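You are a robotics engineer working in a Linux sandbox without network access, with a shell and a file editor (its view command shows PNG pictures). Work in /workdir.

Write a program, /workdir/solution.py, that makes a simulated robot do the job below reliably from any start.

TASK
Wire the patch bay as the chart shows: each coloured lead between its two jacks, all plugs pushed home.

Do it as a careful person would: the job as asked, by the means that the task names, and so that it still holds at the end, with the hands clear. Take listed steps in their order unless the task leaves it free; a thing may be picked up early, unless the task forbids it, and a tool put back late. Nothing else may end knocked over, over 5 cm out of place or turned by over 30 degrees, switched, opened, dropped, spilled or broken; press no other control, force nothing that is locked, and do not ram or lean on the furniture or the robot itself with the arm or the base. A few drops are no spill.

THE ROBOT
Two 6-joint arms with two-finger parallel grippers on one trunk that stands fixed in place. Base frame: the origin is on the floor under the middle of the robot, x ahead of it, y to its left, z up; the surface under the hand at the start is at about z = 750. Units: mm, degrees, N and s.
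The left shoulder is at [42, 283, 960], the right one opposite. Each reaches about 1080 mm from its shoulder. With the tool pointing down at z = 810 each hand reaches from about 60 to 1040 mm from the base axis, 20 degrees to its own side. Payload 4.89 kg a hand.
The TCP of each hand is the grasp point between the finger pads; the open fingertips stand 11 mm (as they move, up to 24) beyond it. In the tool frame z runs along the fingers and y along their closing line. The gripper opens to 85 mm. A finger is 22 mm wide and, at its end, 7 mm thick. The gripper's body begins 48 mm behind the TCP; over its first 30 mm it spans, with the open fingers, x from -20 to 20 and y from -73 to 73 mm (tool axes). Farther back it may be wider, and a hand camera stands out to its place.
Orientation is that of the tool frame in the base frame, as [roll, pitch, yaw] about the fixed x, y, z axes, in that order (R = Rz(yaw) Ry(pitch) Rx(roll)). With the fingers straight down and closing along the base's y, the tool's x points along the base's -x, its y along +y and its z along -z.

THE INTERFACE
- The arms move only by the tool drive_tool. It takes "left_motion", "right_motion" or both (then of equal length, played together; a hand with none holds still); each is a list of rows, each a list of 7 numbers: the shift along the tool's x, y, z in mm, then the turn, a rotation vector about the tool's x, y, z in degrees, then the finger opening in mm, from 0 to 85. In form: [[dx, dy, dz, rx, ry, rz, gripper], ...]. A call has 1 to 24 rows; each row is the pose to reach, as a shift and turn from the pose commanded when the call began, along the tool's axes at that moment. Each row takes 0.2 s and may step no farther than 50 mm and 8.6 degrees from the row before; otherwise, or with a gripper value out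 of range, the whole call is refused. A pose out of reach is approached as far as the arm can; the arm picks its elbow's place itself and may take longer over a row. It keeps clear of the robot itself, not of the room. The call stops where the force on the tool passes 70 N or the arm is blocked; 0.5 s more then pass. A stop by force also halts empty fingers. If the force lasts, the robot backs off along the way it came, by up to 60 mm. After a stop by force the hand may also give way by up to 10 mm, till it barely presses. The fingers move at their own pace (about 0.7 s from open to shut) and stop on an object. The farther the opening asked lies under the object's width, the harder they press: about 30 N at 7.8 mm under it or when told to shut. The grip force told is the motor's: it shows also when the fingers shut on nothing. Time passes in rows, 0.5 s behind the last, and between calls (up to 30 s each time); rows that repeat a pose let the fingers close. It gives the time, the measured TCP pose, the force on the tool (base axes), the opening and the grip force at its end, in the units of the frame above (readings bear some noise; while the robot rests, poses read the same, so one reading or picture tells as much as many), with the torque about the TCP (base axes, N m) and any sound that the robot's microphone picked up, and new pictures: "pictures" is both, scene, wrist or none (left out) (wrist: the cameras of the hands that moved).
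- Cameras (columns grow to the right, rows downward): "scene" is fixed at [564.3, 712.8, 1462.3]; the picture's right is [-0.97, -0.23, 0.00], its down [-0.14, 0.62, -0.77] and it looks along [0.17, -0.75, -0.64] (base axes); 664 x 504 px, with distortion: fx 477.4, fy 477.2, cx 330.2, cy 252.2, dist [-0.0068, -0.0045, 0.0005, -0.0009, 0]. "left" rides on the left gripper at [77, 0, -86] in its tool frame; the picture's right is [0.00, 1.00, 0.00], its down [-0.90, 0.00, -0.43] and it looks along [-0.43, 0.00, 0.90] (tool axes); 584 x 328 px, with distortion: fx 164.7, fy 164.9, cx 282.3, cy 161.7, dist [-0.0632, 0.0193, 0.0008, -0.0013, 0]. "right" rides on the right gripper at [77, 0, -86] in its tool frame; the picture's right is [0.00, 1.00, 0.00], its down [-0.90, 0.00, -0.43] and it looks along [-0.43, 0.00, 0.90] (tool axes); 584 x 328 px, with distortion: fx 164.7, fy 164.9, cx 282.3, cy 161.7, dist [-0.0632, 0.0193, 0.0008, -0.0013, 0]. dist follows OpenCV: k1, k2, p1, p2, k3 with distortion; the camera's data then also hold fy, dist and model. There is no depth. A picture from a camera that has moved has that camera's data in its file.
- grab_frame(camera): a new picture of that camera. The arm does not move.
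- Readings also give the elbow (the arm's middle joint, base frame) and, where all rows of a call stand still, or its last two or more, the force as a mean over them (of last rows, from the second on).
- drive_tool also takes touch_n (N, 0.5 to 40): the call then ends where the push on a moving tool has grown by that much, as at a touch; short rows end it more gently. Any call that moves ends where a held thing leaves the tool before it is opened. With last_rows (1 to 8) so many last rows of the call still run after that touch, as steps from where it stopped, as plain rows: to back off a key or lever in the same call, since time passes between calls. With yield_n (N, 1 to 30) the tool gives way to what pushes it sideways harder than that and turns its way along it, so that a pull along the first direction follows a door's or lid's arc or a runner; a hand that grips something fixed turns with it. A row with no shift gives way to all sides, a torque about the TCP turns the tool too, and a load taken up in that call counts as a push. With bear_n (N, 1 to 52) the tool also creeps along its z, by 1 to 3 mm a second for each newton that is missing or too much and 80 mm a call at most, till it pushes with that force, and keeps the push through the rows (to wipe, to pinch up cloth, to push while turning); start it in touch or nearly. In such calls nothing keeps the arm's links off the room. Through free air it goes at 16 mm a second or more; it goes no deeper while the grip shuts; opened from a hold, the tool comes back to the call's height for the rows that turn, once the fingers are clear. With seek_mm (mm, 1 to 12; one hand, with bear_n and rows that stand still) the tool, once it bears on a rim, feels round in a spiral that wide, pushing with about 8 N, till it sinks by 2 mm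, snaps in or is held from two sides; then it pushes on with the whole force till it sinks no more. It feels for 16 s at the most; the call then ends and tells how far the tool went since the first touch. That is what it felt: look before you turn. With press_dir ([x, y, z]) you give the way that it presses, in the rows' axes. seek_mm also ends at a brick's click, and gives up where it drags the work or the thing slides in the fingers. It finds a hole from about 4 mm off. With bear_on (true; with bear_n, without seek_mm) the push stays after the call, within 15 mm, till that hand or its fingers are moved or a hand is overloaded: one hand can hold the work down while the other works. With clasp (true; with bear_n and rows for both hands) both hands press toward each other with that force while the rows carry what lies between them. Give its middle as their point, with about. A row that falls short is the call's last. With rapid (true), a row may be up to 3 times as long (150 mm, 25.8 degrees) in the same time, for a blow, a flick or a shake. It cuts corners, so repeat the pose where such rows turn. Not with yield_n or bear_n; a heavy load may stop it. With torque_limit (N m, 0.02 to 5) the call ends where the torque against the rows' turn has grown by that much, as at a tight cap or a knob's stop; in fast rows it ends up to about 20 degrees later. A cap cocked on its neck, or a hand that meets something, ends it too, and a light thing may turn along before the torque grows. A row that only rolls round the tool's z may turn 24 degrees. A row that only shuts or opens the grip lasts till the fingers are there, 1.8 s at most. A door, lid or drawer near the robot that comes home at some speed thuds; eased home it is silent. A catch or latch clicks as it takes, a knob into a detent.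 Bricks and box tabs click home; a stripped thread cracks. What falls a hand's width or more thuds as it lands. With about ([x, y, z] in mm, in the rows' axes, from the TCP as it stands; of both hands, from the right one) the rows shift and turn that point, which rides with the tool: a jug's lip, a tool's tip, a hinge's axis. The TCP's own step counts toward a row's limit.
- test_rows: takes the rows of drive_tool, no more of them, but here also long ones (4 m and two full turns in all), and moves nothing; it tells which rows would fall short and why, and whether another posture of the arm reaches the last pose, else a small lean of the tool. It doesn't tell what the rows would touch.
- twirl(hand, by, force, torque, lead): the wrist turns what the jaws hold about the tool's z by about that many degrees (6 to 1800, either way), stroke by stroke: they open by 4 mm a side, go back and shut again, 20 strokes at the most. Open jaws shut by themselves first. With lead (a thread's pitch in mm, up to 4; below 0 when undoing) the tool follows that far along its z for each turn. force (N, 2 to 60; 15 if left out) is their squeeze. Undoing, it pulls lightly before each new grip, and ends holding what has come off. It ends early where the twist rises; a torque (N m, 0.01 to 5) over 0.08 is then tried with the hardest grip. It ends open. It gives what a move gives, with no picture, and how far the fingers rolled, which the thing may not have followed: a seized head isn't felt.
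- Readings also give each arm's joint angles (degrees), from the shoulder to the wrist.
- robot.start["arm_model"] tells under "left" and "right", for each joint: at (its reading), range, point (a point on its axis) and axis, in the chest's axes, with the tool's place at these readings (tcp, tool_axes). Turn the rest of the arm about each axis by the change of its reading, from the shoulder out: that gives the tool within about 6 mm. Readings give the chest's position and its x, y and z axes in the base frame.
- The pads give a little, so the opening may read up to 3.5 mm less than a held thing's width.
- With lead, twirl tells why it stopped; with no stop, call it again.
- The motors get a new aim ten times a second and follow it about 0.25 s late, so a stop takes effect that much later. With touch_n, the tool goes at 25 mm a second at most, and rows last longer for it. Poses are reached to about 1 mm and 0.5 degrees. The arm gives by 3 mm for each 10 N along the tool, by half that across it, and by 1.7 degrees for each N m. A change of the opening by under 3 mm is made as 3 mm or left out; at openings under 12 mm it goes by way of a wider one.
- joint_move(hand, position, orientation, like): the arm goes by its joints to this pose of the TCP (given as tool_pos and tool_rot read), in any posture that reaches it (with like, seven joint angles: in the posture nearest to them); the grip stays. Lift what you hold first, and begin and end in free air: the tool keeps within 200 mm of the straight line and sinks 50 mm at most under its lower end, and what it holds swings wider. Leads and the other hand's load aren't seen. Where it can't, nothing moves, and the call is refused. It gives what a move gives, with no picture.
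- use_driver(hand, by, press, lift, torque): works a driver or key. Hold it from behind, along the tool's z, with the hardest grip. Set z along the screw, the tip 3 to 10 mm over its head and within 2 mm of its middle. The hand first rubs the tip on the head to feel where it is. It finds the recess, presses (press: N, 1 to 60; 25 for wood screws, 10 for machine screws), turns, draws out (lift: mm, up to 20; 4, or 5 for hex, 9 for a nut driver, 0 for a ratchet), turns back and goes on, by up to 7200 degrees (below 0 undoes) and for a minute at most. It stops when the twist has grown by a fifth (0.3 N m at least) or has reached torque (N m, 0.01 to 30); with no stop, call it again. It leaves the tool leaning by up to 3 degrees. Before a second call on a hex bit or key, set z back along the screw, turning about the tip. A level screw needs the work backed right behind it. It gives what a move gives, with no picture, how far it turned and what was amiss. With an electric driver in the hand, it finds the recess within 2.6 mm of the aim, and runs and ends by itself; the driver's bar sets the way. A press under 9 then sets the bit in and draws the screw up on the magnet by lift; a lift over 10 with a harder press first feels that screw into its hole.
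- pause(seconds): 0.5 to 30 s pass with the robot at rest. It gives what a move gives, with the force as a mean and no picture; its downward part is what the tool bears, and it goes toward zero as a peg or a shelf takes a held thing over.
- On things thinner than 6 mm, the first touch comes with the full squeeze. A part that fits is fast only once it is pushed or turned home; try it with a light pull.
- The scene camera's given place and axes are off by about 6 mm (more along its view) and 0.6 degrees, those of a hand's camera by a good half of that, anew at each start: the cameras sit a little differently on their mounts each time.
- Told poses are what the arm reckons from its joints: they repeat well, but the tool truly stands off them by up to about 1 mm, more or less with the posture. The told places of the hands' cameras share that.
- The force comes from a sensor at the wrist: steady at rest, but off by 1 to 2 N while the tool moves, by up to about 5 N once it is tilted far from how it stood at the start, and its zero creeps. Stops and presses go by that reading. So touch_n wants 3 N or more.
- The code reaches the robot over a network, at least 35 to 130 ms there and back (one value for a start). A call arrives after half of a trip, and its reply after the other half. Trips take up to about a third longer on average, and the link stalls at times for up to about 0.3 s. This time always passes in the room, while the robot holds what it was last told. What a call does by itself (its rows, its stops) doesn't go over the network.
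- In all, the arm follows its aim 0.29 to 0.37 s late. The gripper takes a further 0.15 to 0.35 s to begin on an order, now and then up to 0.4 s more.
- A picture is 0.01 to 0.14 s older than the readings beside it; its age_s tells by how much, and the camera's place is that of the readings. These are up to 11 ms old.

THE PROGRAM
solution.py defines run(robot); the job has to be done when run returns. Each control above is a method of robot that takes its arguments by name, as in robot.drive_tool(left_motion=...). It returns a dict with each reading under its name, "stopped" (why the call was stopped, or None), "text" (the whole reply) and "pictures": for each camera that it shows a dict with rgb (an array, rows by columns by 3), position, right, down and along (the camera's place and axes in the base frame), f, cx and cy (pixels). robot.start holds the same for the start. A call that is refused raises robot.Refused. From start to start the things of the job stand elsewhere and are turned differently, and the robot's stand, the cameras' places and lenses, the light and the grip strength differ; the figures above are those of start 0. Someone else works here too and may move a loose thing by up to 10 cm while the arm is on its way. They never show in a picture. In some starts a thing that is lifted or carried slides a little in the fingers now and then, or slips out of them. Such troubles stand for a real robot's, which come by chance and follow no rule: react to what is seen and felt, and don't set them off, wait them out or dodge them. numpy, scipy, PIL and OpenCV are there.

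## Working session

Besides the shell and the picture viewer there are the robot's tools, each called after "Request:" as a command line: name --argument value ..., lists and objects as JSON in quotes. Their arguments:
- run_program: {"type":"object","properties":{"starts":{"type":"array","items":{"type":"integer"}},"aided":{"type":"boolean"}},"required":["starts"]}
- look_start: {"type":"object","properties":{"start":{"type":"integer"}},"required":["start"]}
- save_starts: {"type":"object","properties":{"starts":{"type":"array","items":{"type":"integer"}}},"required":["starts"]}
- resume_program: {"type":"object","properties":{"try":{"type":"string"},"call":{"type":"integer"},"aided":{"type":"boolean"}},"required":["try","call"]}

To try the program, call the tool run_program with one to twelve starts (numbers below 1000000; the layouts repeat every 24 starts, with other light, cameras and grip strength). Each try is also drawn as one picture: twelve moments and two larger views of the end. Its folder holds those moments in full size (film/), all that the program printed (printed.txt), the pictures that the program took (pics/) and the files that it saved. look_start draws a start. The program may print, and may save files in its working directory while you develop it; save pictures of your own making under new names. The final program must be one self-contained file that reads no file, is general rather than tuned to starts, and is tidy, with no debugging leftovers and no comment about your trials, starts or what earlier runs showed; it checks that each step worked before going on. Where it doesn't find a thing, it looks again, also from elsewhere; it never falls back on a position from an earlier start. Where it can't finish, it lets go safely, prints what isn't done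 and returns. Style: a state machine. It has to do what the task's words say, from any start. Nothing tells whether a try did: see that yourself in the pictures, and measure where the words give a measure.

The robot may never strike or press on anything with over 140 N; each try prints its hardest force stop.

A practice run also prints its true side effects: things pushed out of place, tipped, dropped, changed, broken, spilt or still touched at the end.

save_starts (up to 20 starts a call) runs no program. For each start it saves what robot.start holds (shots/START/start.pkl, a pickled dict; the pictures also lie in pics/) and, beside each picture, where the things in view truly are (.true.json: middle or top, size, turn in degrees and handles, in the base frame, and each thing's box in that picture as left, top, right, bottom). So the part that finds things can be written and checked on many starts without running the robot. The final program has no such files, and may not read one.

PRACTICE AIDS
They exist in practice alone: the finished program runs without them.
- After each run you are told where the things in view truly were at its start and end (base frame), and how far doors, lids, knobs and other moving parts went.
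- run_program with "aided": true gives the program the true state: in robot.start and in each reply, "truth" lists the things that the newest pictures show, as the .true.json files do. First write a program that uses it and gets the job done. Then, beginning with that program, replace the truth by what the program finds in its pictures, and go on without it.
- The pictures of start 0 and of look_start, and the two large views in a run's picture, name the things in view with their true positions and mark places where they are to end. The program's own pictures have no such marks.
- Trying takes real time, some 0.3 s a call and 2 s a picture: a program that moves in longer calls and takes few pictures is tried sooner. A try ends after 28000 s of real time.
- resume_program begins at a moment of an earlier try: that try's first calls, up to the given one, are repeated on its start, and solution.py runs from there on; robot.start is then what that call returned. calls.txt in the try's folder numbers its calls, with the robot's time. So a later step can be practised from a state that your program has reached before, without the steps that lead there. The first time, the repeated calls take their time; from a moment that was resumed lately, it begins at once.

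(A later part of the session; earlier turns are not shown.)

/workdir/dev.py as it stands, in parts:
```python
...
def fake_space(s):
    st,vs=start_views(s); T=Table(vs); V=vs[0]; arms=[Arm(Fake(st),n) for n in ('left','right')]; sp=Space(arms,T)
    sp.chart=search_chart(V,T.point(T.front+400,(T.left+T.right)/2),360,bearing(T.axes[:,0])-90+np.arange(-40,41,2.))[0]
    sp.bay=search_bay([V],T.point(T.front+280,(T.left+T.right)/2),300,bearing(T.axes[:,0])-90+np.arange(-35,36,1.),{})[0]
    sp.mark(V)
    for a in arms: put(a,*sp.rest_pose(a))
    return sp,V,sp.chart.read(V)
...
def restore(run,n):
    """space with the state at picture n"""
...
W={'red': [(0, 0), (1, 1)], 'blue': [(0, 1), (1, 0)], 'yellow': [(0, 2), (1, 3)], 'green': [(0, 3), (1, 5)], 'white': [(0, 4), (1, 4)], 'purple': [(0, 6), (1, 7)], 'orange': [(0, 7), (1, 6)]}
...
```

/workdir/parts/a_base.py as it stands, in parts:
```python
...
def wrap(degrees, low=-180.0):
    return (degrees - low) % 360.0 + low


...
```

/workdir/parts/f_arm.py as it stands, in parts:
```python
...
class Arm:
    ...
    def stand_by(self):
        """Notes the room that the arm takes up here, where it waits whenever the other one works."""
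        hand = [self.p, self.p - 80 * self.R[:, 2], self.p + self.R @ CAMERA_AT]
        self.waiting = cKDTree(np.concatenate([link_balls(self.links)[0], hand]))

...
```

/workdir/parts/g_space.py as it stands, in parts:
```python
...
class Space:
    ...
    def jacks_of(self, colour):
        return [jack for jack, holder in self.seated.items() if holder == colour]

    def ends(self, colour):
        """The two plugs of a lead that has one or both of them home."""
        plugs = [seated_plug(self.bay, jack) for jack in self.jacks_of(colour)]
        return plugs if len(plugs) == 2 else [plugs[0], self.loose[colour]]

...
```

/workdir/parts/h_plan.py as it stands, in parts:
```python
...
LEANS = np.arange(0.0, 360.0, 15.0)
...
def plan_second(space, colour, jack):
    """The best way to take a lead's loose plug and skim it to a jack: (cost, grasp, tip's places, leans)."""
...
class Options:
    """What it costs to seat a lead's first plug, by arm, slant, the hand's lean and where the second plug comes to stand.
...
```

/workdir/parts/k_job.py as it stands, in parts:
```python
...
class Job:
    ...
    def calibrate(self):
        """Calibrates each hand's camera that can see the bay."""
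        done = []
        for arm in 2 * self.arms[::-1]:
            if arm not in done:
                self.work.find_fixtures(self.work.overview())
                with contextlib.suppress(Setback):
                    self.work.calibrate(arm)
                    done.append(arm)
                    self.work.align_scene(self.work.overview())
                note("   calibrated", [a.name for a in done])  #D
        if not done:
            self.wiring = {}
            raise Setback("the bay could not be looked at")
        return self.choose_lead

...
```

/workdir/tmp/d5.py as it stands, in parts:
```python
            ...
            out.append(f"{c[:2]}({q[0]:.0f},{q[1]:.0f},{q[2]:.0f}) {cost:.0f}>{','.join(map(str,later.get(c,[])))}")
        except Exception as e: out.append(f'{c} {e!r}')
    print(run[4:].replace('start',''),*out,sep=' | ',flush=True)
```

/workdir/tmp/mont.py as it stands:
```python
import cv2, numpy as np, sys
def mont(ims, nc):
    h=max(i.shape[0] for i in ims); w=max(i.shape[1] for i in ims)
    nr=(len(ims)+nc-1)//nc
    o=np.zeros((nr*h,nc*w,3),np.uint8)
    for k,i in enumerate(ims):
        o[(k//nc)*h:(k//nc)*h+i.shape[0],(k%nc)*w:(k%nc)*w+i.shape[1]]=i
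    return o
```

```bash
cd /workdir; cat dev.py | head -80; for s in 53 54 55; do echo == $s; grep -E "STATE (take_second|unplug|check_second)|second plan|SETBACK|  after| placed|second \[\[" runs/021_start$s/log.txt | tail -n +18 | cut -c1-170 | awk '/STATE take_second/{f=1} f' | head -30; done
```

```text
import glob,sys,pickle,json,time
def note(*a): print(*a)
for f in sorted(glob.glob('/workdir/parts/*.py')): exec(compile(open(f).read(),f,'exec'))
sys.path.insert(0,'/workdir/tmp')
from mont import mont
np.set_printoptions(suppress=True,linewidth=160,legacy="1.25")
def start_views(s):
    st=pickle.load(open(f'/workdir/shots/{s}/start.pkl','rb'))
    return st,[View(Camera(n,st['pictures'][n]),st['pictures'][n],None if n=='scene' else 85) for n in ('scene','left','right')]
def ld(run,n): return pickle.load(open(glob.glob(f'/workdir/runs/{run}*')[0]+f'/{n}.pkl','rb'))
def bgr(v): return np.ascontiguousarray((np.clip(v.rgb,0,1)*255).astype(np.uint8)[...,::-1])
class Fake:
    def __init__(s,st): s.start=st
def put(arm,p,R):
    arm.read({arm.name+'_tool_pos':p,arm.name+'_tool_rot':Rotation.from_matrix(R).as_euler('xyz',degrees=True),arm.name+'_ft_force':[0,0,0],arm.name+'_gripper_width':28})
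def fake_space(s):
    st,vs=start_views(s); T=Table(vs); V=vs[0]; arms=[Arm(Fake(st),n) for n in ('left','right')]; sp=Space(arms,T)
    sp.chart=search_chart(V,T.point(T.front+400,(T.left+T.right)/2),360,bearing(T.axes[:,0])-90+np.arange(-40,41,2.))[0]
    sp.bay=search_bay([V],T.point(T.front+280,(T.left+T.right)/2),300,bearing(T.axes[:,0])-90+np.arange(-35,36,1.),{})[0]
    sp.mark(V)
    for a in arms: put(a,*sp.rest_pose(a))
    return sp,V,sp.chart.read(V)
def draw(v,leads={},plugs=(),scale=1.0):
    im=cv2.resize(bgr(v),None,fx=scale,fy=scale,interpolation=cv2.INTER_CUBIC)
    def px(p): return tuple(np.clip((v.project(p)+.5)*scale-.5,-5000,5000).round().astype(int).tolist())
    ps=list(plugs)
    for c,l in leads.items():
        for b in l.cord: cv2.circle(im,px(b[:3]),1,(255,0,255),-1)
        ps+=l.plugs
    for p in ps:
        cv2.line(im,px(p.at(-16.)),px(p.at(16.)),(255,255,0),1); cv2.circle(im,px(p.at(TIP)),2,(0,255,255),1)
    return im
def cmp_plug(p,truth):
    if not truth: return None
    c,a=min(truth,key=lambda q:np.linalg.norm(q[0]-p.centre)); d=p.centre-c; al=d@a
    return f'along {al:.1f} off {(d-al*a).round(1)} ang {angle_between(a,p.axis):.1f} score {p.score:.2f}'
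def rundir(run): return (glob.glob(f'/workdir/runs/{run}')+sorted(glob.glob(f'/workdir/runs/{run}*')))[0]
def dd(run,n):
    r=rundir(run); d=pickle.load(open(f'{r}/d/{n:03d}.pkl','rb')); d['rgb']=cv2.imread(f'{r}/d/{n:03d}.png')[...,::-1].copy(); return d
def restore(run,n):
    """space with the state at picture n"""
    d=dd(run,n); s=int(rundir(run).split('start')[-1].split('_')[0])
    st=pickle.load(open(f'/workdir/shots/{s%24}/start.pkl','rb'))
    T=Table.__new__(Table); vars(T).update(d['table'])
    arms=[Arm(Fake(st),k) for k in ('left','right')]; sp=Space(arms,T)
    sp.bay=Bay(*d['bay']); sp.chart=Chart(*d['chart']); sp.seated=d['seated']; sp.loose={c:Plug(*v) for c,v in d['loose'].items()}
    sp.sags={c:Sag(*v) for c,v in d.get('sags',{}).items()}
    sp.lying={c:Lead(cord,[Plug(*p) for p in ps]) for c,(cord,ps) in d['lying'].items()}
    for _ in range(2):
        for a in arms: put(a,*sp.rest_pose(a)); a.stand_by()
    for a in arms: put(a,*d['arms'][a.name][:2]); a.width=d['arms'][a.name][2]
    return sp
def rview(run,n,sp=None):
    d=dd(run,n); cam=Camera(d['cam'],d); cam.mount=d['mount']; cam.gain=d['gain']; cam.mat_share=2.; cam.mat_level=d['mat_level']
    v=View(cam,d,None if d['cam']=='scene' else d['arms'][d['cam']][2]); v.truth=d['truth']; v.n=n; v.d=d
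    if sp:
        keep=[(a.p,a.R,a.width) for a in sp.arms]
        for a in sp.arms: put(a,*d['arms'][a.name][:2])
        sp.mark(v,next((a for a in sp.arms if a.name==d['cam']),None))
        for a,k in zip(sp.arms,keep): put(a,*k[:2]); a.width=k[2]
    return v
W={'red': [(0, 0), (1, 1)], 'blue': [(0, 1), (1, 0)], 'yellow': [(0, 2), (1, 3)], 'green': [(0, 3), (1, 5)], 'white': [(0, 4), (1, 4)], 'purple': [(0, 6), (1, 7)], 'orange': [(0, 7), (1, 6)]}
BGR={'red':(0,0,255),'blue':(255,80,0),'yellow':(0,230,230),'green':(0,180,0),'white':(255,255,255),'purple':(200,0,160),'orange':(0,130,255)}
def topmap(sp,extra=(),sc=1.0):
    T=sp.table; im=np.full((int(760*sc),int(1400*sc),3),60,np.uint8)
    def px(p): q=np.asarray(p)@T.axes; return int((T.left+30-q[1])*sc),int((T.front+680-q[0])*sc)
    cv2.rectangle(im,px(T.point(T.front,T.left)),px(T.point(T.back,T.right)),(90,110,90),-1)
    for b in sp.fixtures():
        for p in b.rim(4.): cv2.circle(im,px(p),1,(0,0,0),-1)
    for j in JACKS: cv2.circle(im,px(sp.bay.jack(j)),int(6*sc),BGR.get(sp.seated.get(j),(150,150,150)),-1 if j in sp.seated else 1)
    for c,l in sp.lying.items():
        for b in l.beads: cv2.circle(im,px(b[:3]),int(b[3]*sc),BGR[c],1)
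    for p in extra: cv2.circle(im,px(p),2,(255,0,255),-1)
    return im
def dump(*a): pass
def show(*a): pass
def against(*a): return ''
def fake_work(sp):
    w=Work.__new__(Work); w.space=sp; w.arms=sp.arms; return w
exec('def _truth'+open('/workdir/devhead.py').read().split('def _truth')[1].split('def dump')[0])
== 53
[1699.6 c734 p156] STATE take_second orange
[1707.5 c738 p158]    second [[-15.0, -44.0, 26.0, 0.89, [0.43, -0.08]], [-16.0, -43.0, 24.0, 0.79, [0.57, -0.2]], [-11.0, -48.0, 28.0, 0.64, [0.11, 0.17]]]
[1716.4 c741 p159]    second [[-15.0, -44.0, 25.0, 0.84, [0.39, -0.04]], [-15.0, -44.0, 25.0, 0.84, [0.38, -0.04]], [-15.0, -44.0, 25.0, 0.84, [0.38, -0.04]]]
[1716.4 c741 p159]   second plan 1.0 right 35.0 0.1 28.0 leans [-76, -76] [[-20, -48], [-40, -64]]
[1794.5 c788 p163] STATE take_second purple
[1807.5 c793 p165]    second [[-16.0, -40.0, 24.0, 0.78, [0.4, 0.13]], [-16.0, -39.0, 23.0, 0.78, [0.42, 0.11]], [-17.0, -38.0, 23.0, 0.62, [0.54, -0.12]]]
[1811.6 c795 p166]    second [[-15.0, -39.0, 23.0, 0.8, [0.44, 0.07]], [-16.0, -39.0, 24.0, 0.8, [0.44, 0.07]], [-16.0, -39.0, 24.0, 0.79, [0.44, 0.06]]]
[1811.6 c795 p166]   second plan 9.1 right 35.0 4.6 20.0 leans [-91, -91, -91, -91, -91, -76, -76, -76] [[-40, -48], [-40, -64], [-40, -80], [-20, -96], [0, -96], [0, -96
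[1833.6 c804 p167] SETBACK the fingers stopped at 16 mm
[1857.0 c809 p168] STATE take_second purple
[1865.7 c813 p170]    second [[14.0, -57.0, 14.0, 0.64, [-0.12, -0.43]], [8.0, -55.0, 18.0, 0.53, [0.63, -0.01]], [-2.0, -47.0, 29.0, 0.52, [-0.1, 0.18]]]
[1870.2 c815 p171]    second [[7.0, -51.0, 16.0, 0.71, [0.68, -0.3]], [11.0, -54.0, 20.0, 0.49, [0.51, -0.18]]]
[1880.3 c818 p172]    second [[7.0, -51.0, 16.0, 0.62, [0.69, -0.33]], [7.0, -51.0, 16.0, 0.62, [0.69, -0.33]], [7.0, -51.0, 16.0, 0.61, [0.72, -0.38]]]
[1887.0 c820 p173] STATE check_second red
[1898.0 c825 p175]    second [[-19.0, -35.0, 24.0, 0.96, [0.5, -0.01]], [-19.0, -35.0, 24.0, 0.96, [0.52, -0.03]], [-20.0, -34.0, 23.0, 0.95, [0.53, -0.04]]]
[1902.4 c827 p176]    second [[-19.0, -35.0, 23.0, 0.86, [0.49, -0.01]], [-19.0, -35.0, 23.0, 0.86, [0.49, -0.02]], [-19.0, -35.0, 23.0, 0.86, [0.49, -0.01]]]
[1910.5 c830 p177] STATE take_second purple
[1923.4 c835 p179]    second [[-3.0, -47.0, 28.0, 0.58, [0.19, 0.27]], [-76.0, 110.0, -50.0, 0.64, [-0.29, 0.94]], [-2.0, -47.0, 24.0, 0.54, [0.24, 0.32]]]
[1929.0 c837 p180]    second [[-0.0, -45.0, 21.0, 0.59, [0.64, 0.42]], [0.0, -46.0, 20.0, 0.49, [0.71, -0.1]], [2.0, -46.0, 19.0, 0.47, [0.7, -0.07]]]
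[1937.5 c840 p181]    second [[7.0, -49.0, 14.0, 0.56, [0.69, -0.27]], [7.0, -49.0, 14.0, 0.56, [0.69, -0.28]], [7.0, -49.0, 15.0, 0.56, [0.69, -0.28]]]
[1940.7 c842 p182]    second [[7.0, -49.0, 15.0, 0.52, [0.7, -0.3]], [7.0, -49.0, 15.0, 0.52, [0.7, -0.29]], [7.0, -48.0, 14.0, 0.5, [0.71, -0.23]]]
[1940.7 c842 p182]   second plan 1000.0
[1940.7 c842 p182]   after green 1000.0
[1940.7 c842 p182]   after white 1000.0
[1940.7 c842 p182] SETBACK the loose plug cannot be brought to its jack
[1950.5 c845 p183] STATE take_second purple
[1959.3 c849 p185]    second [[6.0, -49.0, 13.0, 0.6, [0.66, -0.27]], [-2.0, -49.0, 30.0, 0.56, [-0.02, 0.4]], [-109.0, 105.0, -18.0, 0.61, [-0.42, 0.87]]]
[1963.5 c851 p186]    second [[6.0, -49.0, 14.0, 0.61, [0.67, -0.27]], [6.0, -49.0, 14.0, 0.6, [0.68, -0.28]], [6.0, -49.0, 14.0, 0.59, [0.68, -0.3]]]
[1963.5 c851 p186]   second plan 1000.0
[1963.5 c851 p186]   after green 1000.0
== 54
[2572.0 c1127 p228] STATE take_second orange
[2580.1 c1131 p230]    second [[-12.0, -42.0, 25.0, 0.78, [0.43, 0.05]], [-13.0, -42.0, 25.0, 0.77, [0.36, 0.08]], [-14.0, -40.0, 22.0, 0.65, [0.62, -0.08]]]
[2589.6 c1134 p231]    second [[-12.0, -43.0, 25.0, 0.73, [0.43, 0.04]], [-12.0, -43.0, 25.0, 0.73, [0.43, 0.04]], [-12.0, -42.0, 24.0, 0.69, [0.45, 0.02]]]
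[2595.5 c1136 p232] STATE check_second yellow
[2607.1 c1141 p234]    second [[-36.0, -32.0, 22.0, 0.83, [0.55, -0.23]], [-36.0, -31.0, 21.0, 0.83, [0.57, -0.26]], [-41.0, -30.0, 28.0, 0.64, [0.47, -0.24]]]
[2611.8 c1143 p235]    second [[-35.0, -33.0, 21.0, 0.83, [0.56, -0.24]], [-35.0, -33.0, 22.0, 0.83, [0.56, -0.25]], [-41.0, -31.0, 29.0, 0.64, [0.47, -0.25]]]
[2617.5 c1145 p236] STATE take_second orange
[2625.5 c1149 p238]    second [[-12.0, -43.0, 25.0, 0.79, [0.41, 0.04]], [-12.0, -43.0, 25.0, 0.77, [0.34, 0.09]], [-13.0, -42.0, 24.0, 0.73, [0.5, -0.02]]]
[2635.0 c1152 p239]    second [[-12.0, -43.0, 26.0, 0.73, [0.43, 0.02]], [-12.0, -43.0, 25.0, 0.67, [0.47, -0.0]], [-12.0, -42.0, 25.0, 0.66, [0.48, -0.01]]]
[2635.0 c1152 p239]   second plan 1.7 right 35.0 0.0 28.0 leans [-41, -56, -56, -71] [[-20, -48], [-20, -48], [-40, -64], [-40, -64]]
[2713.3 c1200 p243] STATE take_second purple
[2726.5 c1205 p245]    second [[-14.0, -44.0, 25.0, 0.62, [0.45, 0.12]], [-13.0, -43.0, 24.0, 0.59, [0.46, 0.14]], [-18.0, -43.0, 30.0, 0.53, [0.12, 0.35]]]
[2731.1 c1207 p246]    second [[-13.0, -44.0, 25.0, 0.68, [0.44, 0.13]], [-13.0, -44.0, 25.0, 0.68, [0.45, 0.12]], [-18.0, -44.0, 30.0, 0.53, [0.1, 0.34]]]
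[2731.1 c1207 p246]   second plan 18.1 left 28.0 14.6 20.0 leans [-146, -131, -116, -116, -116, -116, -116, -101, -101, -86, -86] [[-40, -48], [-40, -48], [-40, -48], [-4
[2731.1 c1207 p246]   after green 54.9
[2731.1 c1207 p246]   after white 24.3
[2853.9 c1276 p250] STATE check_second green
[2865.7 c1281 p252]    second [[13.0, -56.0, 16.0, 0.92, [0.64, -0.21]], [16.0, -60.0, 22.0, 0.87, [0.46, -0.05]], [20.0, -64.0, 26.0, 0.75, [0.19, 0.17]]]
[2871.0 c1283 p253]    second [[14.0, -57.0, 16.0, 0.93, [0.63, -0.2]], [14.0, -56.0, 16.0, 0.93, [0.63, -0.2]], [14.0, -56.0, 16.0, 0.93, [0.63, -0.2]]]
[2879.7 c1286 p254] STATE take_second white
[2890.9 c1291 p256]    second [[-4.0, -50.0, 18.0, 0.85, [0.66, -0.36]], [4.0, -57.0, 27.0, 0.8, [-0.09, 0.2]], [-1.0, -54.0, 25.0, 0.76, [0.36, -0.09]]]
[2897.1 c1293 p257]    second [[-4.0, -49.0, 17.0, 0.84, [0.63, -0.32]], [-4.0, -49.0, 17.0, 0.84, [0.63, -0.33]], [-5.0, -49.0, 18.0, 0.82, [0.63, -0.33]]]
[2897.1 c1293 p257]   second plan 52.5 left 45.0 5.6 28.0 leans [-56, -41, -41] [[0, -48], [0, -48], [0, -64]]
[2897.1 c1293 p257]   after blue 52.5
[2897.1 c1293 p257]   after yellow 53.7
[2897.1 c1293 p257]   after green 1.9
[2908.4 c1296 p258] STATE take_second green
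[2917.3 c1300 p260]    second [[14.0, -57.0, 16.0, 0.95, [0.65, -0.21]], [14.0, -57.0, 16.0, 0.95, [0.65, -0.21]], [14.0, -57.0, 16.0, 0.95, [0.65, -0.21]]]
[2921.0 c1302 p261]    second [[13.0, -57.0, 16.0, 0.94, [0.64, -0.21]], [13.0, -57.0, 16.0, 0.94, [0.64, -0.21]], [14.0, -57.0, 16.0, 0.94, [0.64, -0.21]]]
[2921.0 c1302 p261]   second plan 1000.0
== 55
[2662.1 c1166 p227] STATE take_second orange
[2670.2 c1170 p229]    second [[-27.0, -47.0, 27.0, 0.86, [0.27, 0.08]], [-27.0, -47.0, 28.0, 0.85, [0.27, 0.08]], [-27.0, -47.0, 26.0, 0.8, [0.24, 0.16]]]
[2680.3 c1173 p230]    second [[-27.0, -47.0, 26.0, 0.79, [0.24, 0.11]], [-27.0, -47.0, 26.0, 0.79, [0.24, 0.11]], [-27.0, -47.0, 26.0, 0.79, [0.24, 0.11]]]
[2680.3 c1173 p230]   second plan 3.0 right 45.0 1.4 28.0 leans [-42, -57, -72] [[-40, -64], [-40, -64], [-40, -64]]
[2766.9 c1223 p234] STATE check_second green
[2781.9 c1228 p236]    second [[-18.0, -40.0, 24.0, 0.79, [0.41, 0.07]], [-18.0, -40.0, 25.0, 0.78, [0.4, 0.07]], [-18.0, -41.0, 27.0, 0.75, [0.39, 0.08]]]
[2789.7 c1231 p237]    second [[-18.0, -40.0, 24.0, 0.82, [0.4, 0.07]], [-18.0, -40.0, 24.0, 0.82, [0.4, 0.07]], [-18.0, -42.0, 26.0, 0.78, [0.4, 0.05]]]
[2799.3 c1234 p238] STATE take_second purple
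[2809.2 c1238 p240]    second [[-10.0, -41.0, 24.0, 0.69, [0.42, 0.13]], [-11.0, -41.0, 24.0, 0.68, [0.45, 0.1]], [-11.0, -40.0, 23.0, 0.65, [0.54, 0.03]]]
[2819.4 c1241 p241]    second [[-10.0, -41.0, 24.0, 0.63, [0.41, 0.14]], [-10.0, -41.0, 24.0, 0.63, [0.41, 0.14]], [-10.0, -41.0, 24.0, 0.62, [0.44, 0.1]]]
[2819.4 c1241 p241]   second plan 23.3 right 45.0 20.5 20.0 leans [-102, -102, -102, -102, -102, -102] [[-40, -48], [-40, -64], [-20, -80], [0, -96], [20, -80], [40, -64]
[2819.4 c1241 p241]   after green 53.5
[2819.4 c1241 p241]   after white 32.0
[2836.5 c1247 p242] SETBACK stopped in row 3 (right hand): the force on the tool changed by as much as was asked; the commanded pose now lies on the row's line, as far al
[2862.6 c1252 p243] STATE take_second purple
[2872.4 c1256 p245]    second [[13.0, -54.0, 15.0, 0.66, [0.63, -0.2]], [13.0, -55.0, 16.0, 0.62, [0.58, -0.16]], [14.0, -57.0, 19.0, 0.55, [0.48, -0.08]]]
[2881.6 c1259 p246]    second [[13.0, -54.0, 15.0, 0.78, [0.69, -0.28]], [16.0, -57.0, 20.0, 0.56, [0.44, -0.1]], [21.0, -62.0, 26.0, 0.36, [0.11, 0.17]]]
[2881.6 c1259 p246]   second plan 1000.0
[2881.6 c1259 p246]   after green 1000.0
[2881.6 c1259 p246]   after white 1000.0
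[2881.6 c1259 p246] SETBACK the loose plug cannot be brought to its jack
[2887.4 c1261 p247] STATE take_second purple
[2895.0 c1265 p249]    second [[13.0, -54.0, 15.0, 0.75, [0.66, -0.24]], [13.0, -54.0, 15.0, 0.75, [0.66, -0.24]], [13.0, -54.0, 15.0, 0.75, [0.66, -0.24]]]
[2898.8 c1267 p250]    second [[13.0, -54.0, 15.0, 0.77, [0.66, -0.24]], [13.0, -54.0, 15.0, 0.77, [0.66, -0.24]], [13.0, -54.0, 15.0, 0.77, [0.66, -0.24]]]
[2898.8 c1267 p250]   second plan 1000.0
[2898.8 c1267 p250]   after green 1000.0
[2898.8 c1267 p250]   after white 1000.0
[2898.8 c1267 p250] SETBACK the loose plug cannot be brought to its jack
[2908.0 c1270 p251] STATE unplug purple
[2908.0 c1270 p251] SETBACK the seated plug cannot be taken hold of
```

```bash
cd /workdir; cat > tmp/e1.py <<'E'
from dev import *
order=['orange','purple','white','green','yellow','blue','red']
for s in map(int,sys.argv[1:]):
    sp,V,_=fake_space(s)
    for a in sp.arms: a.stand_by()
    print('start',s,'yaw',round(sp.bay.yaw), 'centre',sp.bay.centre.round())
    rel=wrap(LEANS-sp.bay.yaw); k=np.argsort(rel)
    print('        ',*[f'{r:4.0f}' for r in rel[k]])
    for c in order:
        for j in W[c]:
            o=Options(sp,c,j,[])
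            best=np.min(list(o.seating.values()),axis=0)
            print(f'{c[:3]} {j[0]}{j[1]}  ',*[f'{b:4.0f}' if b<999 else '   .' for b in best[k]])
        for j in W[c]: sp.seated[j]=c
E
./py tmp/e1.py 5 7
```

```text
start 5 yaw -74 centre [891. -96. 802.]
         -166 -151 -136 -121 -106  -91  -76  -61  -46  -31  -16   -1   14   29   44   59   74   89  104  119  134  149  164  179
ora 07      1    1    1    1    1    1    1    1    3    .    .    .    .    .    .    .    .    .    .    .    .    .    .    .
ora 16      1    1    1    1    1    1    1    1    1    1    2    1    .    .    .    .    .    .    .    .    .    .    .    1
pur 06      1    1   34   25   40   74   76   45    .    .    .    .    .    .    .    .    .    .    .    .    .    .    .    .
pur 17      .    .    .    4    1    1    1    1    .    .    .    .    .    .    .    .    .    .    .    .    .    .    .  108
whi 04      1    1    1    1    1    1    1    5   38   85   81    .    .    .    .    .    .    .    .    .    .    .    .    1
whi 14      1    1    1    1    1    1    1    1    9   15   34   70  584    .    .    .    .    .    .    .    .    .    1    1
gre 03      1    1    1    1   15   26   37   72    .    .    .    .    .    .    .    .    .    .    .    .    .    .  504    1
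gre 15      .    .    .    4    1    1    1    3    .    .    .  172    .    .    .    .    .    .    .    .    .    .    .  131
yel 02      1    1    1    1    1    1   10   40    .    .    .    .    .    .    .    .    .    .    .    .    .    .    1    1
yel 13      1    1    1    1    1    1    1    3    .    .    .  184    .    .    .    .    .    .    .    .    .    2    1    1
blu 01      1    1    1    1    1    1   23   41    .    .    .    .    .    .    .    .    .    .    .    .    .    .    1    1
blu 10      1    1    1    1    1    1    1    1    1    1    7   47  569    .    .    .    .    .    .    .    1    1    1    1
red 00      1    1   34   25   40   74   76   46    .    .    .    .    .    .    .    .    .    .    .    .    .    1    1    1
red 11      .    .    .    4    1    1    1    1   12   28   47   95  607    .    .    .    .    .    .    .    .    .    .  108
start 7 yaw -79 centre [878. -69. 802.]
         -176 -161 -146 -131 -116 -101  -86  -71  -56  -41  -26  -11    4   19   34   49   64   79   94  109  124  139  154  169
ora 07      .    1    1    1    1    1    1    1    1    1    1    1    .    .    .    .    .    .    .    .    .    .    .    .
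ora 16      1    1    1    1    1    1    1    1    1    1    1    1    1    1    .    .    .    .    .    .    .    .    .    1
pur 06      .    1    2   31   29   50   76   67   71    .    .    .    .    .    .    .    .    .    .    .    .    .    .    .
pur 17    101    .    .    .    2    1    1    1    1    1    2    4    2  504    .    .    .    .    .    .    .    .    .    .
whi 04      1    1    1    1    1    1    1    1   16   49   89   80    .    .    .    .    .    .    .    .    .    .    .  514
whi 14      1    1    1    1    1    1    1    1    1   13   15   46   77   86    .    .    .    .    .    .    .    .    1    1
gre 03      1    1    1    1    1   31   29   40   77    .    .    .    .    .    .    .    .    .    .    .    .    .    .    1
gre 15    121    .    .    .    2    1    1    1    9    .    .    .  184    .    .    .    .    .    .    .    .    .    .    .
yel 02      1    1    1    1    1    1    1   17   57    .    .    .    .    .    .    .    .    .    .    .    .    .    .    1
yel 13      1    1    1    1    1    1    1    1   10    .    .    .  201    .    .    .    .    .    .    .    .    .    1    1
blu 01      1    1    1    1    1    1    2   31   56    .    .    .    .    .    .    .    .    .    .    .    .    .  516    1
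blu 10      1    1    1    1    1    1    1    1    1    1    1   20   53    .    .    .    .    .    .    .    .    1    1    1
red 00      1    1    2   31   29   50   76   67   74    .    .    .    .    .    .    .    .    .    .    .    .    .    1    1
red 11    101    .    .    .    2    1    1    1    1   24   32   58  109  634    .    .    .    .    .    .    .    .    .    .
```

```bash
cd /workdir; cat > tmp/e2.py <<'E'
import glob,re,sys,numpy as np,collections
rows=collections.defaultdict(list)
for run in sys.argv[1:]:
    for d in sorted(glob.glob(f'/workdir/runs/{run}_start*'),key=lambda d:int(d.split('start')[-1])%24):
        st=None; moved=collections.Counter(); seen=set(); t0=0; sl=None
        for l in open(d+'/log.txt'):
            m=re.match(r'\[ *([\d.]+) c(\d+) p(\d+)\] +(.*)',l)
            if not m: continue
            t=m[4]
            if t.startswith('STATE'):
                st=t.split()[1:]
                if st[0]=='bring_first': t0=float(m[1])
            if t.startswith('grasp'): moved[t.split()[1]]+=1
            if t.startswith('direct'): sl=re.findall(r"\('(\w+)', ([\d.]+), ([\d.]+), (-?\d+)",t)
            if t.startswith('hanging'): h=[float(x) for x in re.findall(r'-?[\d.]+',t)[:3]]
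            if t.startswith('side') and st[1] not in seen:
                seen.add(st[1]); v=t.split()
                rows[st[1]].append(f"L{int(d.split('start')[-1])%24}:{'m'*moved[st[1]]}{sl[0][0][0].upper() if sl else '?'} {v[1]}/{-h[2]:.0f} {float(m[1])-t0:.0f}s")
for c,r in rows.items(): print(c,' | '.join(r))
E
python3 tmp/e2.py 018 019 021; grep -n "def go" -A32 parts/j_work.py
```

```text
red L1:R -88/56 31s | L2:R -87/68 32s | L3:L 95/56 27s | L4:L 89/56 25s | L5:R -54/38 19s | L7:R -74/50 30s | L8:R -80/56 27s | L12:R -96/56 28s | L19:R -54/44 25s | L20:R -83/56 33s | L22:R -91/62 28s | L23:R -91/62 30s | L0:R -92/62 34s | L6:R -87/56 32s | L9:R -91/62 30s | L10:L 85/56 27s | L11:R -86/62 31s | L13:R -74/50 31s | L14:R -75/62 26s | L15:R -108/56 26s | L16:R -92/62 29s | L17:R -92/62 29s | L18:mR -82/56 25s | L21:R -75/50 29s | L0:R -87/56 36s | L1:R -91/56 32s | L2:R -94/62 32s | L3:L 88/56 25s | L4:L 98/62 24s | L5:R -74/44 21s | L6:R -90/62 31s | L7:R -90/56 32s | L11:R -86/56 32s | L15:R -111/56 28s | L17:R -104/62 33s | L21:R -78/50 28s
blue L1:R -120/80 29s | L2:mR -115/62 32s | L3:mL -113/74 23s | L4:mR -103/80 26s | L5:mR -115/98 26s | L7:mmR -115/80 29s | L8:R -89/56 27s | L12:mR -100/62 28s | L19:mR -107/92 28s | L20:mR -95/74 27s | L22:mR -103/74 31s | L23:mR -103/62 26s | L0:mR -116/80 25s | L6:mmR -103/80 29s | L9:mR -87/62 26s | L10:mR -115/98 26s | L11:mR -114/104 26s | L13:mR -99/68 24s | L14:mR -95/68 25s | L15:mR -100/74 23s | L16:mR -84/62 26s | L17:mR -116/92 30s | L18:mR -91/62 27s | L21:mR -96/74 23s | L0:mR -111/74 28s | L1:R -119/80 29s | L2:mR -94/50 28s | L4:mR -98/68 30s | L5:mR -86/62 28s | L6:mmR -98/80 30s | L7:mR -106/68 27s | L11:mR -113/92 31s | L15:mR -87/62 26s | L17:mR -115/98 28s | L21:mR -78/56 27s
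yellow L1:mR -84/62 30s | L2:R -104/62 25s | L3:L -80/56 31s | L4:mR -107/62 27s | L5:mR -95/74 24s | L7:mmmR -95/62 24s | L8:mR -121/68 25s | L12:mR -84/62 26s | L19:mR -103/68 27s | L20:R -116/86 27s | L22:mR -95/68 31s | L23:mR -80/56 26s | L0:mmR -92/68 24s | L6:mR -99/62 26s | L9:mR -99/68 31s | L10:mR -92/62 24s | L11:mR -86/62 28s | L13:mR -96/56 28s | L14:mR -89/56 24s | L15:mR -101/74 25s | L16:mR -69/50 25s | L17:mR -97/74 26s | L18:mR -87/62 26s | L21:mmR -146/122 23s | L0:mmR -95/62 26s | L1:mR -83/56 27s | L2:R -102/62 25s | L4:mR -78/50 27s | L5:mR -86/56 30s | L6:mR -82/56 25s | L7:mmR -94/68 34s | L11:mR -86/62 32s | L15:mR -99/74 25s | L17:mR -86/56 40s | L21:mmR -96/62 27s
green L1:mR -108/80 27s | L2:mR -104/68 28s | L3:L -109/80 25s | L4:mR -107/74 28s | L5:mR -95/68 27s | L7:mR -104/80 25s | L8:mR -93/68 29s | L12:mR -100/68 29s | L19:mR -103/74 32s | L20:mR -100/74 31s | L22:mR -107/74 33s | L23:mR -84/68 33s | L0:mR -100/74 24s | L6:mR -107/74 29s | L9:mR -91/68 29s | L10:mR -100/74 35s | L11:mR -107/80 29s | L13:mR -96/68 24s | L14:mR -92/68 31s | L15:mR -93/68 26s | L16:mR -85/62 27s | L17:mR -101/68 25s | L18:mR -99/74 25s | L21:mR -92/68 33s | L0:mR -95/68 26s | L1:mR -107/68 24s | L2:mR -122/98 28s | L4:mR -102/68 26s | L5:mR -94/68 35s | L6:mR -99/74 28s | L7:mR -91/68 30s | L11:mR -106/80 38s | L15:mR -100/74 32s | L17:mR -80/68 31s | L21:mR -103/74 30s
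white L1:mR -84/62 26s | L2:mR -104/62 31s | L3:L -84/62 23s | L4:mR -90/62 33s | L5:mR -99/68 39s | L7:mR -75/44 30s | L8:mR -77/56 28s | L12:mR -80/56 28s | L19:mR -86/56 29s | L20:mR -91/68 28s | L22:mR -99/62 30s | L23:mR -88/62 30s | L0:mR -88/62 29s | L6:mR -83/56 35s | L9:mR -87/62 28s | L10:mR -92/68 27s | L11:mR -75/56 39s | L14:mR -84/56 26s | L15:mR -113/86 27s | L16:mR -85/56 26s | L17:mR -93/68 32s | L18:mR -86/62 28s | L21:mR -92/68 43s | L0:mR -79/56 28s | L1:mR -87/56 28s | L2:mR -94/68 31s | L4:mR -82/56 32s | L5:mR -78/56 33s | L6:mR -86/62 28s | L7:mR -82/56 35s | L11:mR -86/62 41s | L15:mR -103/74 27s | L17:mR -93/68 38s | L21:mR -75/56 29s
purple L1:R -81/62 26s | L2:mR -101/68 27s | L3:L -94/68 28s | L4:R -92/68 28s | L5:mR -97/68 30s | L7:R -96/68 22s | L8:mR -85/62 24s | L12:R -85/62 26s | L19:mR -103/68 24s | L20:mR -104/74 22s | L22:mR -117/68 27s | L23:mR -96/62 24s | L0:mR -85/62 24s | L6:mR -101/62 24s | L9:mR -93/62 25s | L10:mR -100/62 25s | L11:mR -107/80 30s | L13:mR -113/68 23s | L14:R -96/68 24s | L15:mR -86/62 24s | L16:R -85/62 22s | L17:R -73/56 36s | L18:mR -97/68 29s | L21:mR -85/56 29s | L0:mR -96/62 24s | L1:R -73/56 24s | L2:mmR -99/74 29s | L4:R -103/68 28s | L5:mR -90/62 31s | L6:mmR -95/68 26s | L7:R -91/68 24s | L11:mR -102/74 29s | L15:mmR -104/80 30s | L17:R -96/68 32s | L21:mmR -95/68 31s
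orange L1:mR -93/62 31s | L2:mR -105/68 32s | L3:L -78/62 30s | L4:mR -72/56 28s | L5:mR -81/62 35s | L7:mR -108/74 33s | L8:mmR -86/56 28s | L12:mR -81/56 29s | L19:mR -78/56 44s | L20:mR -65/50 27s | L22:mR -77/56 28s | L23:mR -100/62 29s | L0:mR -77/56 29s | L6:mR -89/56 35s | L9:mR -69/50 28s | L10:mR -84/62 29s | L11:mR -89/62 36s | L14:mR -80/56 31s | L15:mR -66/50 28s | L16:mR -81/56 34s | L17:mR -81/56 27s | L18:mmR -77/56 26s | L21:mR -78/56 33s | L0:mR -95/68 30s | L1:mR -97/62 29s | L2:mmR -94/86 34s | L4:mR -91/62 34s | L5:mR -88/56 31s | L6:mR -76/56 30s | L7:mR -86/62 36s | L11:mR -73/56 36s | L15:mR -78/56 27s | L17:mR -72/50 28s | L21:mR -70/50 32s
32:    def go(self, arm, p, R, load=None):
33-        """Takes one arm through free air, with the other out of its way."""
34-        for other in self.arms:
35-            if other is not arm:
36-                self.park(other)
37-        self.travel(arm, p, R, load)
38-
39-    def park(self, arm):
40-        if not arm.parked:
41-            self.travel(arm, *self.space.rest_pose(arm))
42-            arm.grip(OPEN)
43-            arm.stand_by()
44-            arm.parked = True
45-
46-    def overview(self):
47-        """A view from the scene camera with both arms drawn back."""
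48-        for arm in sorted(self.arms, key=lambda arm: arm.p[2]):
49-            self.park(arm)
50-        return self.look()
51-
52-    def look(self, arm=None):
53-        """A new view from a hand's camera, or from the scene camera."""
54-        camera = arm.camera if arm else self.scene
55-        reply = self.robot.grab_frame(camera=camera.name)
56-        view = self.space.mark(View(camera, reply["pictures"][camera.name], arm.width if arm else None), arm)
57-        dump(view, reply, arm, self.space)  #D
58-        return view
59-
60-    def look_at(self, points, outlook, taken=(), arms=None):
61-        """A view of the points unlike those taken, by the same arm as they, or else by the arm that is best placed."""
62-        arms = arms or [arm for arm in self.arms if not taken or arm.camera is taken[0].camera]
63-        plans = [(*self.space.viewpoint(arm, points, outlook, taken), arm) for arm in arms]
64-        cost, p, R, arm = min(plans, key=lambda plan: plan[0] + 1.5 * plan[3].parked)
```

```bash
cd /workdir; python3 tmp/d6.py 018 019; echo; python3 tmp/d6.py 021; cat > tmp/e3.py <<'E'
from dev import *
import re
from multiprocessing import Pool
def one(d):
    run=d.split('/')[-1]; first={}; later={}; st=None
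    for l in open(d+'/log.txt'):
        m=re.match(r'\[ *([\d.]+) c(\d+) p(\d+)\] +(.*)',l)
        if not m: continue
        t=m[4]
        if t.startswith('STATE'):
            if st and st[0]=='check_second' and st[1] not in first and t.split()[1]=='choose_lead': first[st[1]]=int(m[3])+1
            st=t.split()[1:]
        if t.startswith('second plan'): later.setdefault(st[1],[]).append(round(float(t.split()[2])))
    out=[]
    for c,n in first.items():
        if c not in ('red','yellow','green','purple'): continue
        try:
            sp=restore(run,n)
            for a in sp.arms: a.parked=True
            for o in W:
                if W[o][0][1]>W[c][0][1] or o in ('blue','white') and sp.jacks_of(o):
                    sp.lying.pop(o,None)
                    for j in W[o]: sp.seated[j]=o
            cost,g,*_=plan_second(sp,c,max(W[c]))
            a,p=sp.ends(c); q=(p.centre-a.centre)@sp.bay.axes
            out.append(f"{c[:2]}({q[0]:.0f},{q[1]:.0f},{q[2]:.0f}) {cost:.0f}/{g.cost if g else 0:.0f}>{','.join(map(str,later.get(c,[])[:3]))}")
        except Exception as e: out.append(f'{c} {e!r}')
    return ' | '.join([run.replace('_start','s')]+out)
ds=[d for r in sys.argv[1:] for d in sorted(glob.glob(f'/workdir/runs/{r}_start*'),key=lambda d:int(d.split('start')[-1]))]
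with Pool(6) as P:
    for l in P.imap(one,ds): print(l,flush=True)
E
nproc; ./py tmp/e3.py 018 019 021
```

```text
red 24 pred -109.0 6.0 act -114.0 7.0 err sd 11.0 rad 42.0 1.0
blue 21 pred -114.0 9.0 act -120.0 14.0 err sd 10.0 rad 52.0 6.0
yellow 23 pred -118.0 10.0 act -127.0 12.0 err sd 6.0 rad 50.0 5.0
green 24 pred -120.0 9.0 act -120.0 13.0 err sd 7.0 rad 45.0 2.0
white 23 pred -113.0 11.0 act -125.0 13.0 err sd 8.0 rad 45.0 2.0
purple 24 pred -137.0 16.0 act -138.0 13.0 err sd 8.0 rad 44.0 2.0
orange 25 pred -132.0 12.0 act -146.0 11.0 err sd 8.0 rad 46.0 4.0
drop 0 55 10 fell 0 err -24.0 6.0 rad 43.0 2.0 gap 42.0
drop 55 65 86 fell 0 err -9.0 8.0 rad 45.0 3.0 gap 46.0
drop 65 75 54 fell 0 err -3.0 8.0 rad 47.0 4.0 gap 51.0
drop 75 85 10 fell 0 err 8.0 5.0 rad 50.0 6.0 gap 57.0
drop 85 200 8 fell 4 err -4.0 11.0 rad 60.0 7.0 gap 61.0
pred -180 -145 9 fell 0 act -156.0 6.0
pred -145 -132 18 fell 1 act -146.0 11.0
pred -132 -120 44 fell 0 act -135.0 9.0
pred -120 -110 52 fell 2 act -121.0 12.0
pred -110 -60 45 fell 1 act -114.0 9.0
[(np.str_('blue'), -107.0, -13.0, 57.0, 92.0, 13.0, -80.0, -2.0), (np.str_('blue'), -114.0, -4.0, 57.0, 104.0, 31.0, -118.0, -38.0), (np.str_('blue'), -116.0, 16.0, 56.0, 92.0, 56.0, -70.0, -4.0), (np.str_('yellow'), -146.0, 10.0, 61.0, 122.0, -32.0, -126.0, -38.0)]

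red 13 pred -99.0 8.0 act -102.0 8.0 err sd 9.0 rad 42.0 2.0
blue 13 pred -105.0 9.0 act -105.0 24.0 err sd 26.0 rad 59.0 19.0
yellow 18 pred -102.0 13.0 act -120.0 14.0 err sd 7.0 rad 51.0 5.0
green 12 pred -113.0 10.0 act -115.0 7.0 err sd 6.0 rad 44.0 1.0
white 13 pred -99.0 10.0 act -112.0 8.0 err sd 6.0 rad 45.0 2.0
purple 13 pred -115.0 7.0 act -115.0 8.0 err sd 6.0 rad 44.0 1.0
orange 16 pred -119.0 22.0 act -130.0 18.0 err sd 11.0 rad 50.0 9.0
drop 0 55 9 fell 0 err -23.0 6.0 rad 44.0 3.0 gap 44.0
drop 55 65 44 fell 0 err -11.0 9.0 rad 46.0 6.0 gap 47.0
drop 65 75 31 fell 0 err -4.0 9.0 rad 47.0 5.0 gap 50.0
drop 75 85 6 fell 1 err 0.0 11.0 rad 52.0 7.0 gap 55.0
drop 85 200 13 fell 4 err 8.0 27.0 rad 65.0 21.0 gap 54.0
pred -180 -145 1 fell 0 act -148.0 0.0
pred -145 -132 6 fell 0 act -149.0 8.0
pred -132 -120 12 fell 3 act -125.0 6.0
pred -120 -110 23 fell 2 act -114.0 21.0
pred -110 -60 61 fell 0 act -110.0 10.0
[(np.str_('blue'), -113.0, -4.0, 50.0, 92.0, -10.0, -123.0, -36.0), (np.str_('red'), 37.0, -169.0, 38.0, 80.0, -68.0, -35.0, -36.0), (np.str_('blue'), -115.0, 1.0, 62.0, 98.0, 27.0, -83.0, -1.0), (np.str_('green'), -122.0, -10.0, 62.0, 98.0, -32.0, -49.0, 7.0), (np.str_('green'), -133.0, 4.0, 55.0, 134.0, -13.0, -136.0, -42.0)]
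2
018s1 | re(-16,-38,24) 7/1>4 | ye(-21,-38,23) 4/0>30,2 | gr(-14,-45,26) 5/0>3 | pu(-32,-26,25) 39/25>7
018s2 | re(-16,-39,24) 5/0>9 | ye(-33,-38,28) 4/0>2 | gr(-40,-32,24) 17/8>9 | pu(-39,-20,25) 58/26>13
018s3 | re(-15,-42,28) 5/0>3 | ye(-16,-44,24) 4/0>3 | gr(-9,-44,24) 5/0>3 | pu(-29,-31,24) 38/23>7
018s4 | re(-17,-41,28) 6/0>6 | ye(-27,-34,26) 5/1>6 | gr(-10,-43,24) 5/0>3 | pu(-31,-33,26) 33/21>6
018s5 | re(-27,-32,26) 5/0>7 | ye(-40,-35,23) 30/21>30,3 | gr(-28,-36,26) 5/0>4 | pu(-48,-13,25) 75/34>6
018s7 | re(-18,-37,24) 5/0>3 | ye(-32,-34,24) 5/1>6 | gr(-26,-36,24) 5/0>3 | pu(-32,-31,25) 33/17>3
018s8 | re(-19,-37,25) 6/0>5 | ye(-28,-39,28) 4/0>2 | gr(-27,-37,25) 7/2>4 | pu(-24,-37,25) 28/19>3
018s12 | re(-15,-37,25) 7/2>5 | ye(-18,-42,24) 4/0>2,1 | gr(-11,-43,25) 4/0>8 | pu(-26,-36,25) 30/17>3
018s19 | re(-27,-32,27) 5/0>3 | ye(-29,-42,27) 5/1>3 | gr(-14,-41,26) 4/0>2 | pu(-16,-42,26) 17/10>8
018s20 | re(-10,-40,25) 7/1>4 | ye(-29,-55,25) 3/0>2 | gr(-18,-41,26) 5/1>4 | pu(-28,-33,26) 37/22>6
018s22 | re(-13,-39,25) 5/0>4 | ye(-19,-44,26) 4/0>8 | gr(-10,-42,24) 5/0>4 | pu(-41,-19,27) 52/26>16
018s23 | re(-13,-39,25) 6/0>5 | ye(-37,-27,26) 10/6>27,21 | gr(-29,-33,24) 5/0>3 | pu(-28,-32,24) 41/22>3
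019s24 | re(-11,-40,25) 9/4>7 | ye(-19,-45,25) 4/0>56 | gr(-7,-45,27) 5/0>3 | pu(-27,-33,24) 35/21>5
019s30 | re(-20,-37,25) 5/0>4 | ye(-26,-43,25) 4/0>6,2 | gr(-16,-41,24) 5/0>23,28,16 | pu(-39,-19,26) 55/27>6
019s33 | re(-14,-39,24) 5/0>4 | ye(-10,-46,25) 3/0>2 | gr(-20,-38,25) 11/6>10 | pu(-35,-24,26) 62/28>5
019s34 | re(-19,-40,29) 5/0>6 | ye(-36,-32,26) 6/2>22,13 | gr(-25,-38,24) 5/0>3 | pu(-29,-33,25) 37/22>3
019s35 | re(-13,-41,26) 5/0>53,5 | ye(-27,-42,24) 6/1>2 | gr(-23,-38,25) 5/1>5 | pu(-27,-36,24) 35/20>2
019s37 | re(-19,-36,25) 5/0> | ye(-37,-31,27) 5/0> | gr(-37,-28,26) 7/2> | pu(-41,-13,26) 5/0>
019s38 | re(-21,-36,24) 5/0>4 | ye(-42,-30,24) 22/16>2 | gr(-30,-35,25) 5/0>24,30 | pu(-24,-36,24) 24/19>4
019s39 | re(-14,-42,27) 6/0>9 | ye(-44,-40,27) 5/1>8 | gr(-33,-30,25) 5/0>3 | pu(-38,-21,25) 55/28>21
019s40 | re(-12,-40,25) 7/2>3 | ye(-36,-29,25) 7/3>7 | gr(-30,-33,25) 5/0>3 | pu(-24,-36,25) 30/19>2
019s41 | re(-12,-40,25) 9/4>6 | ye(-48,-37,24) 40/28>1000,29 | gr(-18,-42,26) 4/0>6 | pu(-29,-28,24) 38/24>3
019s42 | re(-20,-36,24) 5/0>3 | ye(-30,-39,25) 37/23>5 | gr(-16,-42,25) 5/0>3 | pu(-37,-22,27) 62/27>21
019s45 | re(-24,-33,24) 5/0>9 | ye(-32,-126,-38) 5/1>4 | gr(-30,-34,25) 5/0>4 | pu(-34,-25,27) 36/18>3
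021s35 | re(-15,-40,25) 5/0>21,5,1000 | ye(-25,-41,26) 5/1>4 | gr(-21,-39,25) 5/0>3 | pu(-18,-39,24) 21/16>2
021s39 | re(-6,-45,28) 24/18>41 | ye(-37,-45,26) 5/0>43 | gr(-23,-38,25) 5/0>2 | pu(-24,-37,25) 24/14>10
021s41 | re(-5,-42,26) 14/9>2 | ye(1,-49,24) 3/0>1000 | gr(-22,-41,26) 5/0>5,56 | pu(-12,-40,24) 26/18>9
021s45 | re(-4,-40,24) 9/4>9 | ye(-24,-48,24) 4/0>9 | gr(-20,-40,26) 5/1>28 | pu(-19,-37,25) 23/17>4
021s48 | re(-2,-40,24) 13/7>12 | ye(-12,-47,26) 3/0>73,2 | gr(-12,-42,25) 5/0>3 | pu(-16,-39,24) 22/16>4
021s49 | re(-7,-40,25) 11/6>7 | ye(-13,-41,25) 4/0>4 | gr(-8,-40,25) 5/0>3 | pu(-27,-34,25) 33/19>11
021s50 | re(-10,-42,26) 6/1>4 | ye(-22,-46,28) 3/0>8 | gr(-32,-49,7) 1000/0>3,3 | pu(-28,-37,27) 22/16>4
021s51
021s52 | re(-17,-41,28) 5/0>6 | ye(-15,-42,24) 4/0>3 | gr(-16,-40,24) 6/1>4 | pu(-13,-41,26) 23/16>14
021s53 | re(-19,-35,23) 5/0> | ye(-16,-40,25) 4/0> | gr(-18,-42,25) 6/1> | pu(-16,-39,23) 16/10>9,1000,1000
021s54 | re(-8,-41,25) 8/2> | ye(-24,-43,24) 4/0> | gr(-24,-37,26) 4/0>1000,13 | pu(-23,-37,25) 22/16>18
021s55 | re(-11,-40,24) 6/0> | ye(-34,-43,22) 5/0> | gr(-27,-35,24) 5/0> | pu(-21,-38,24) 24/17>23,1000,1000
```

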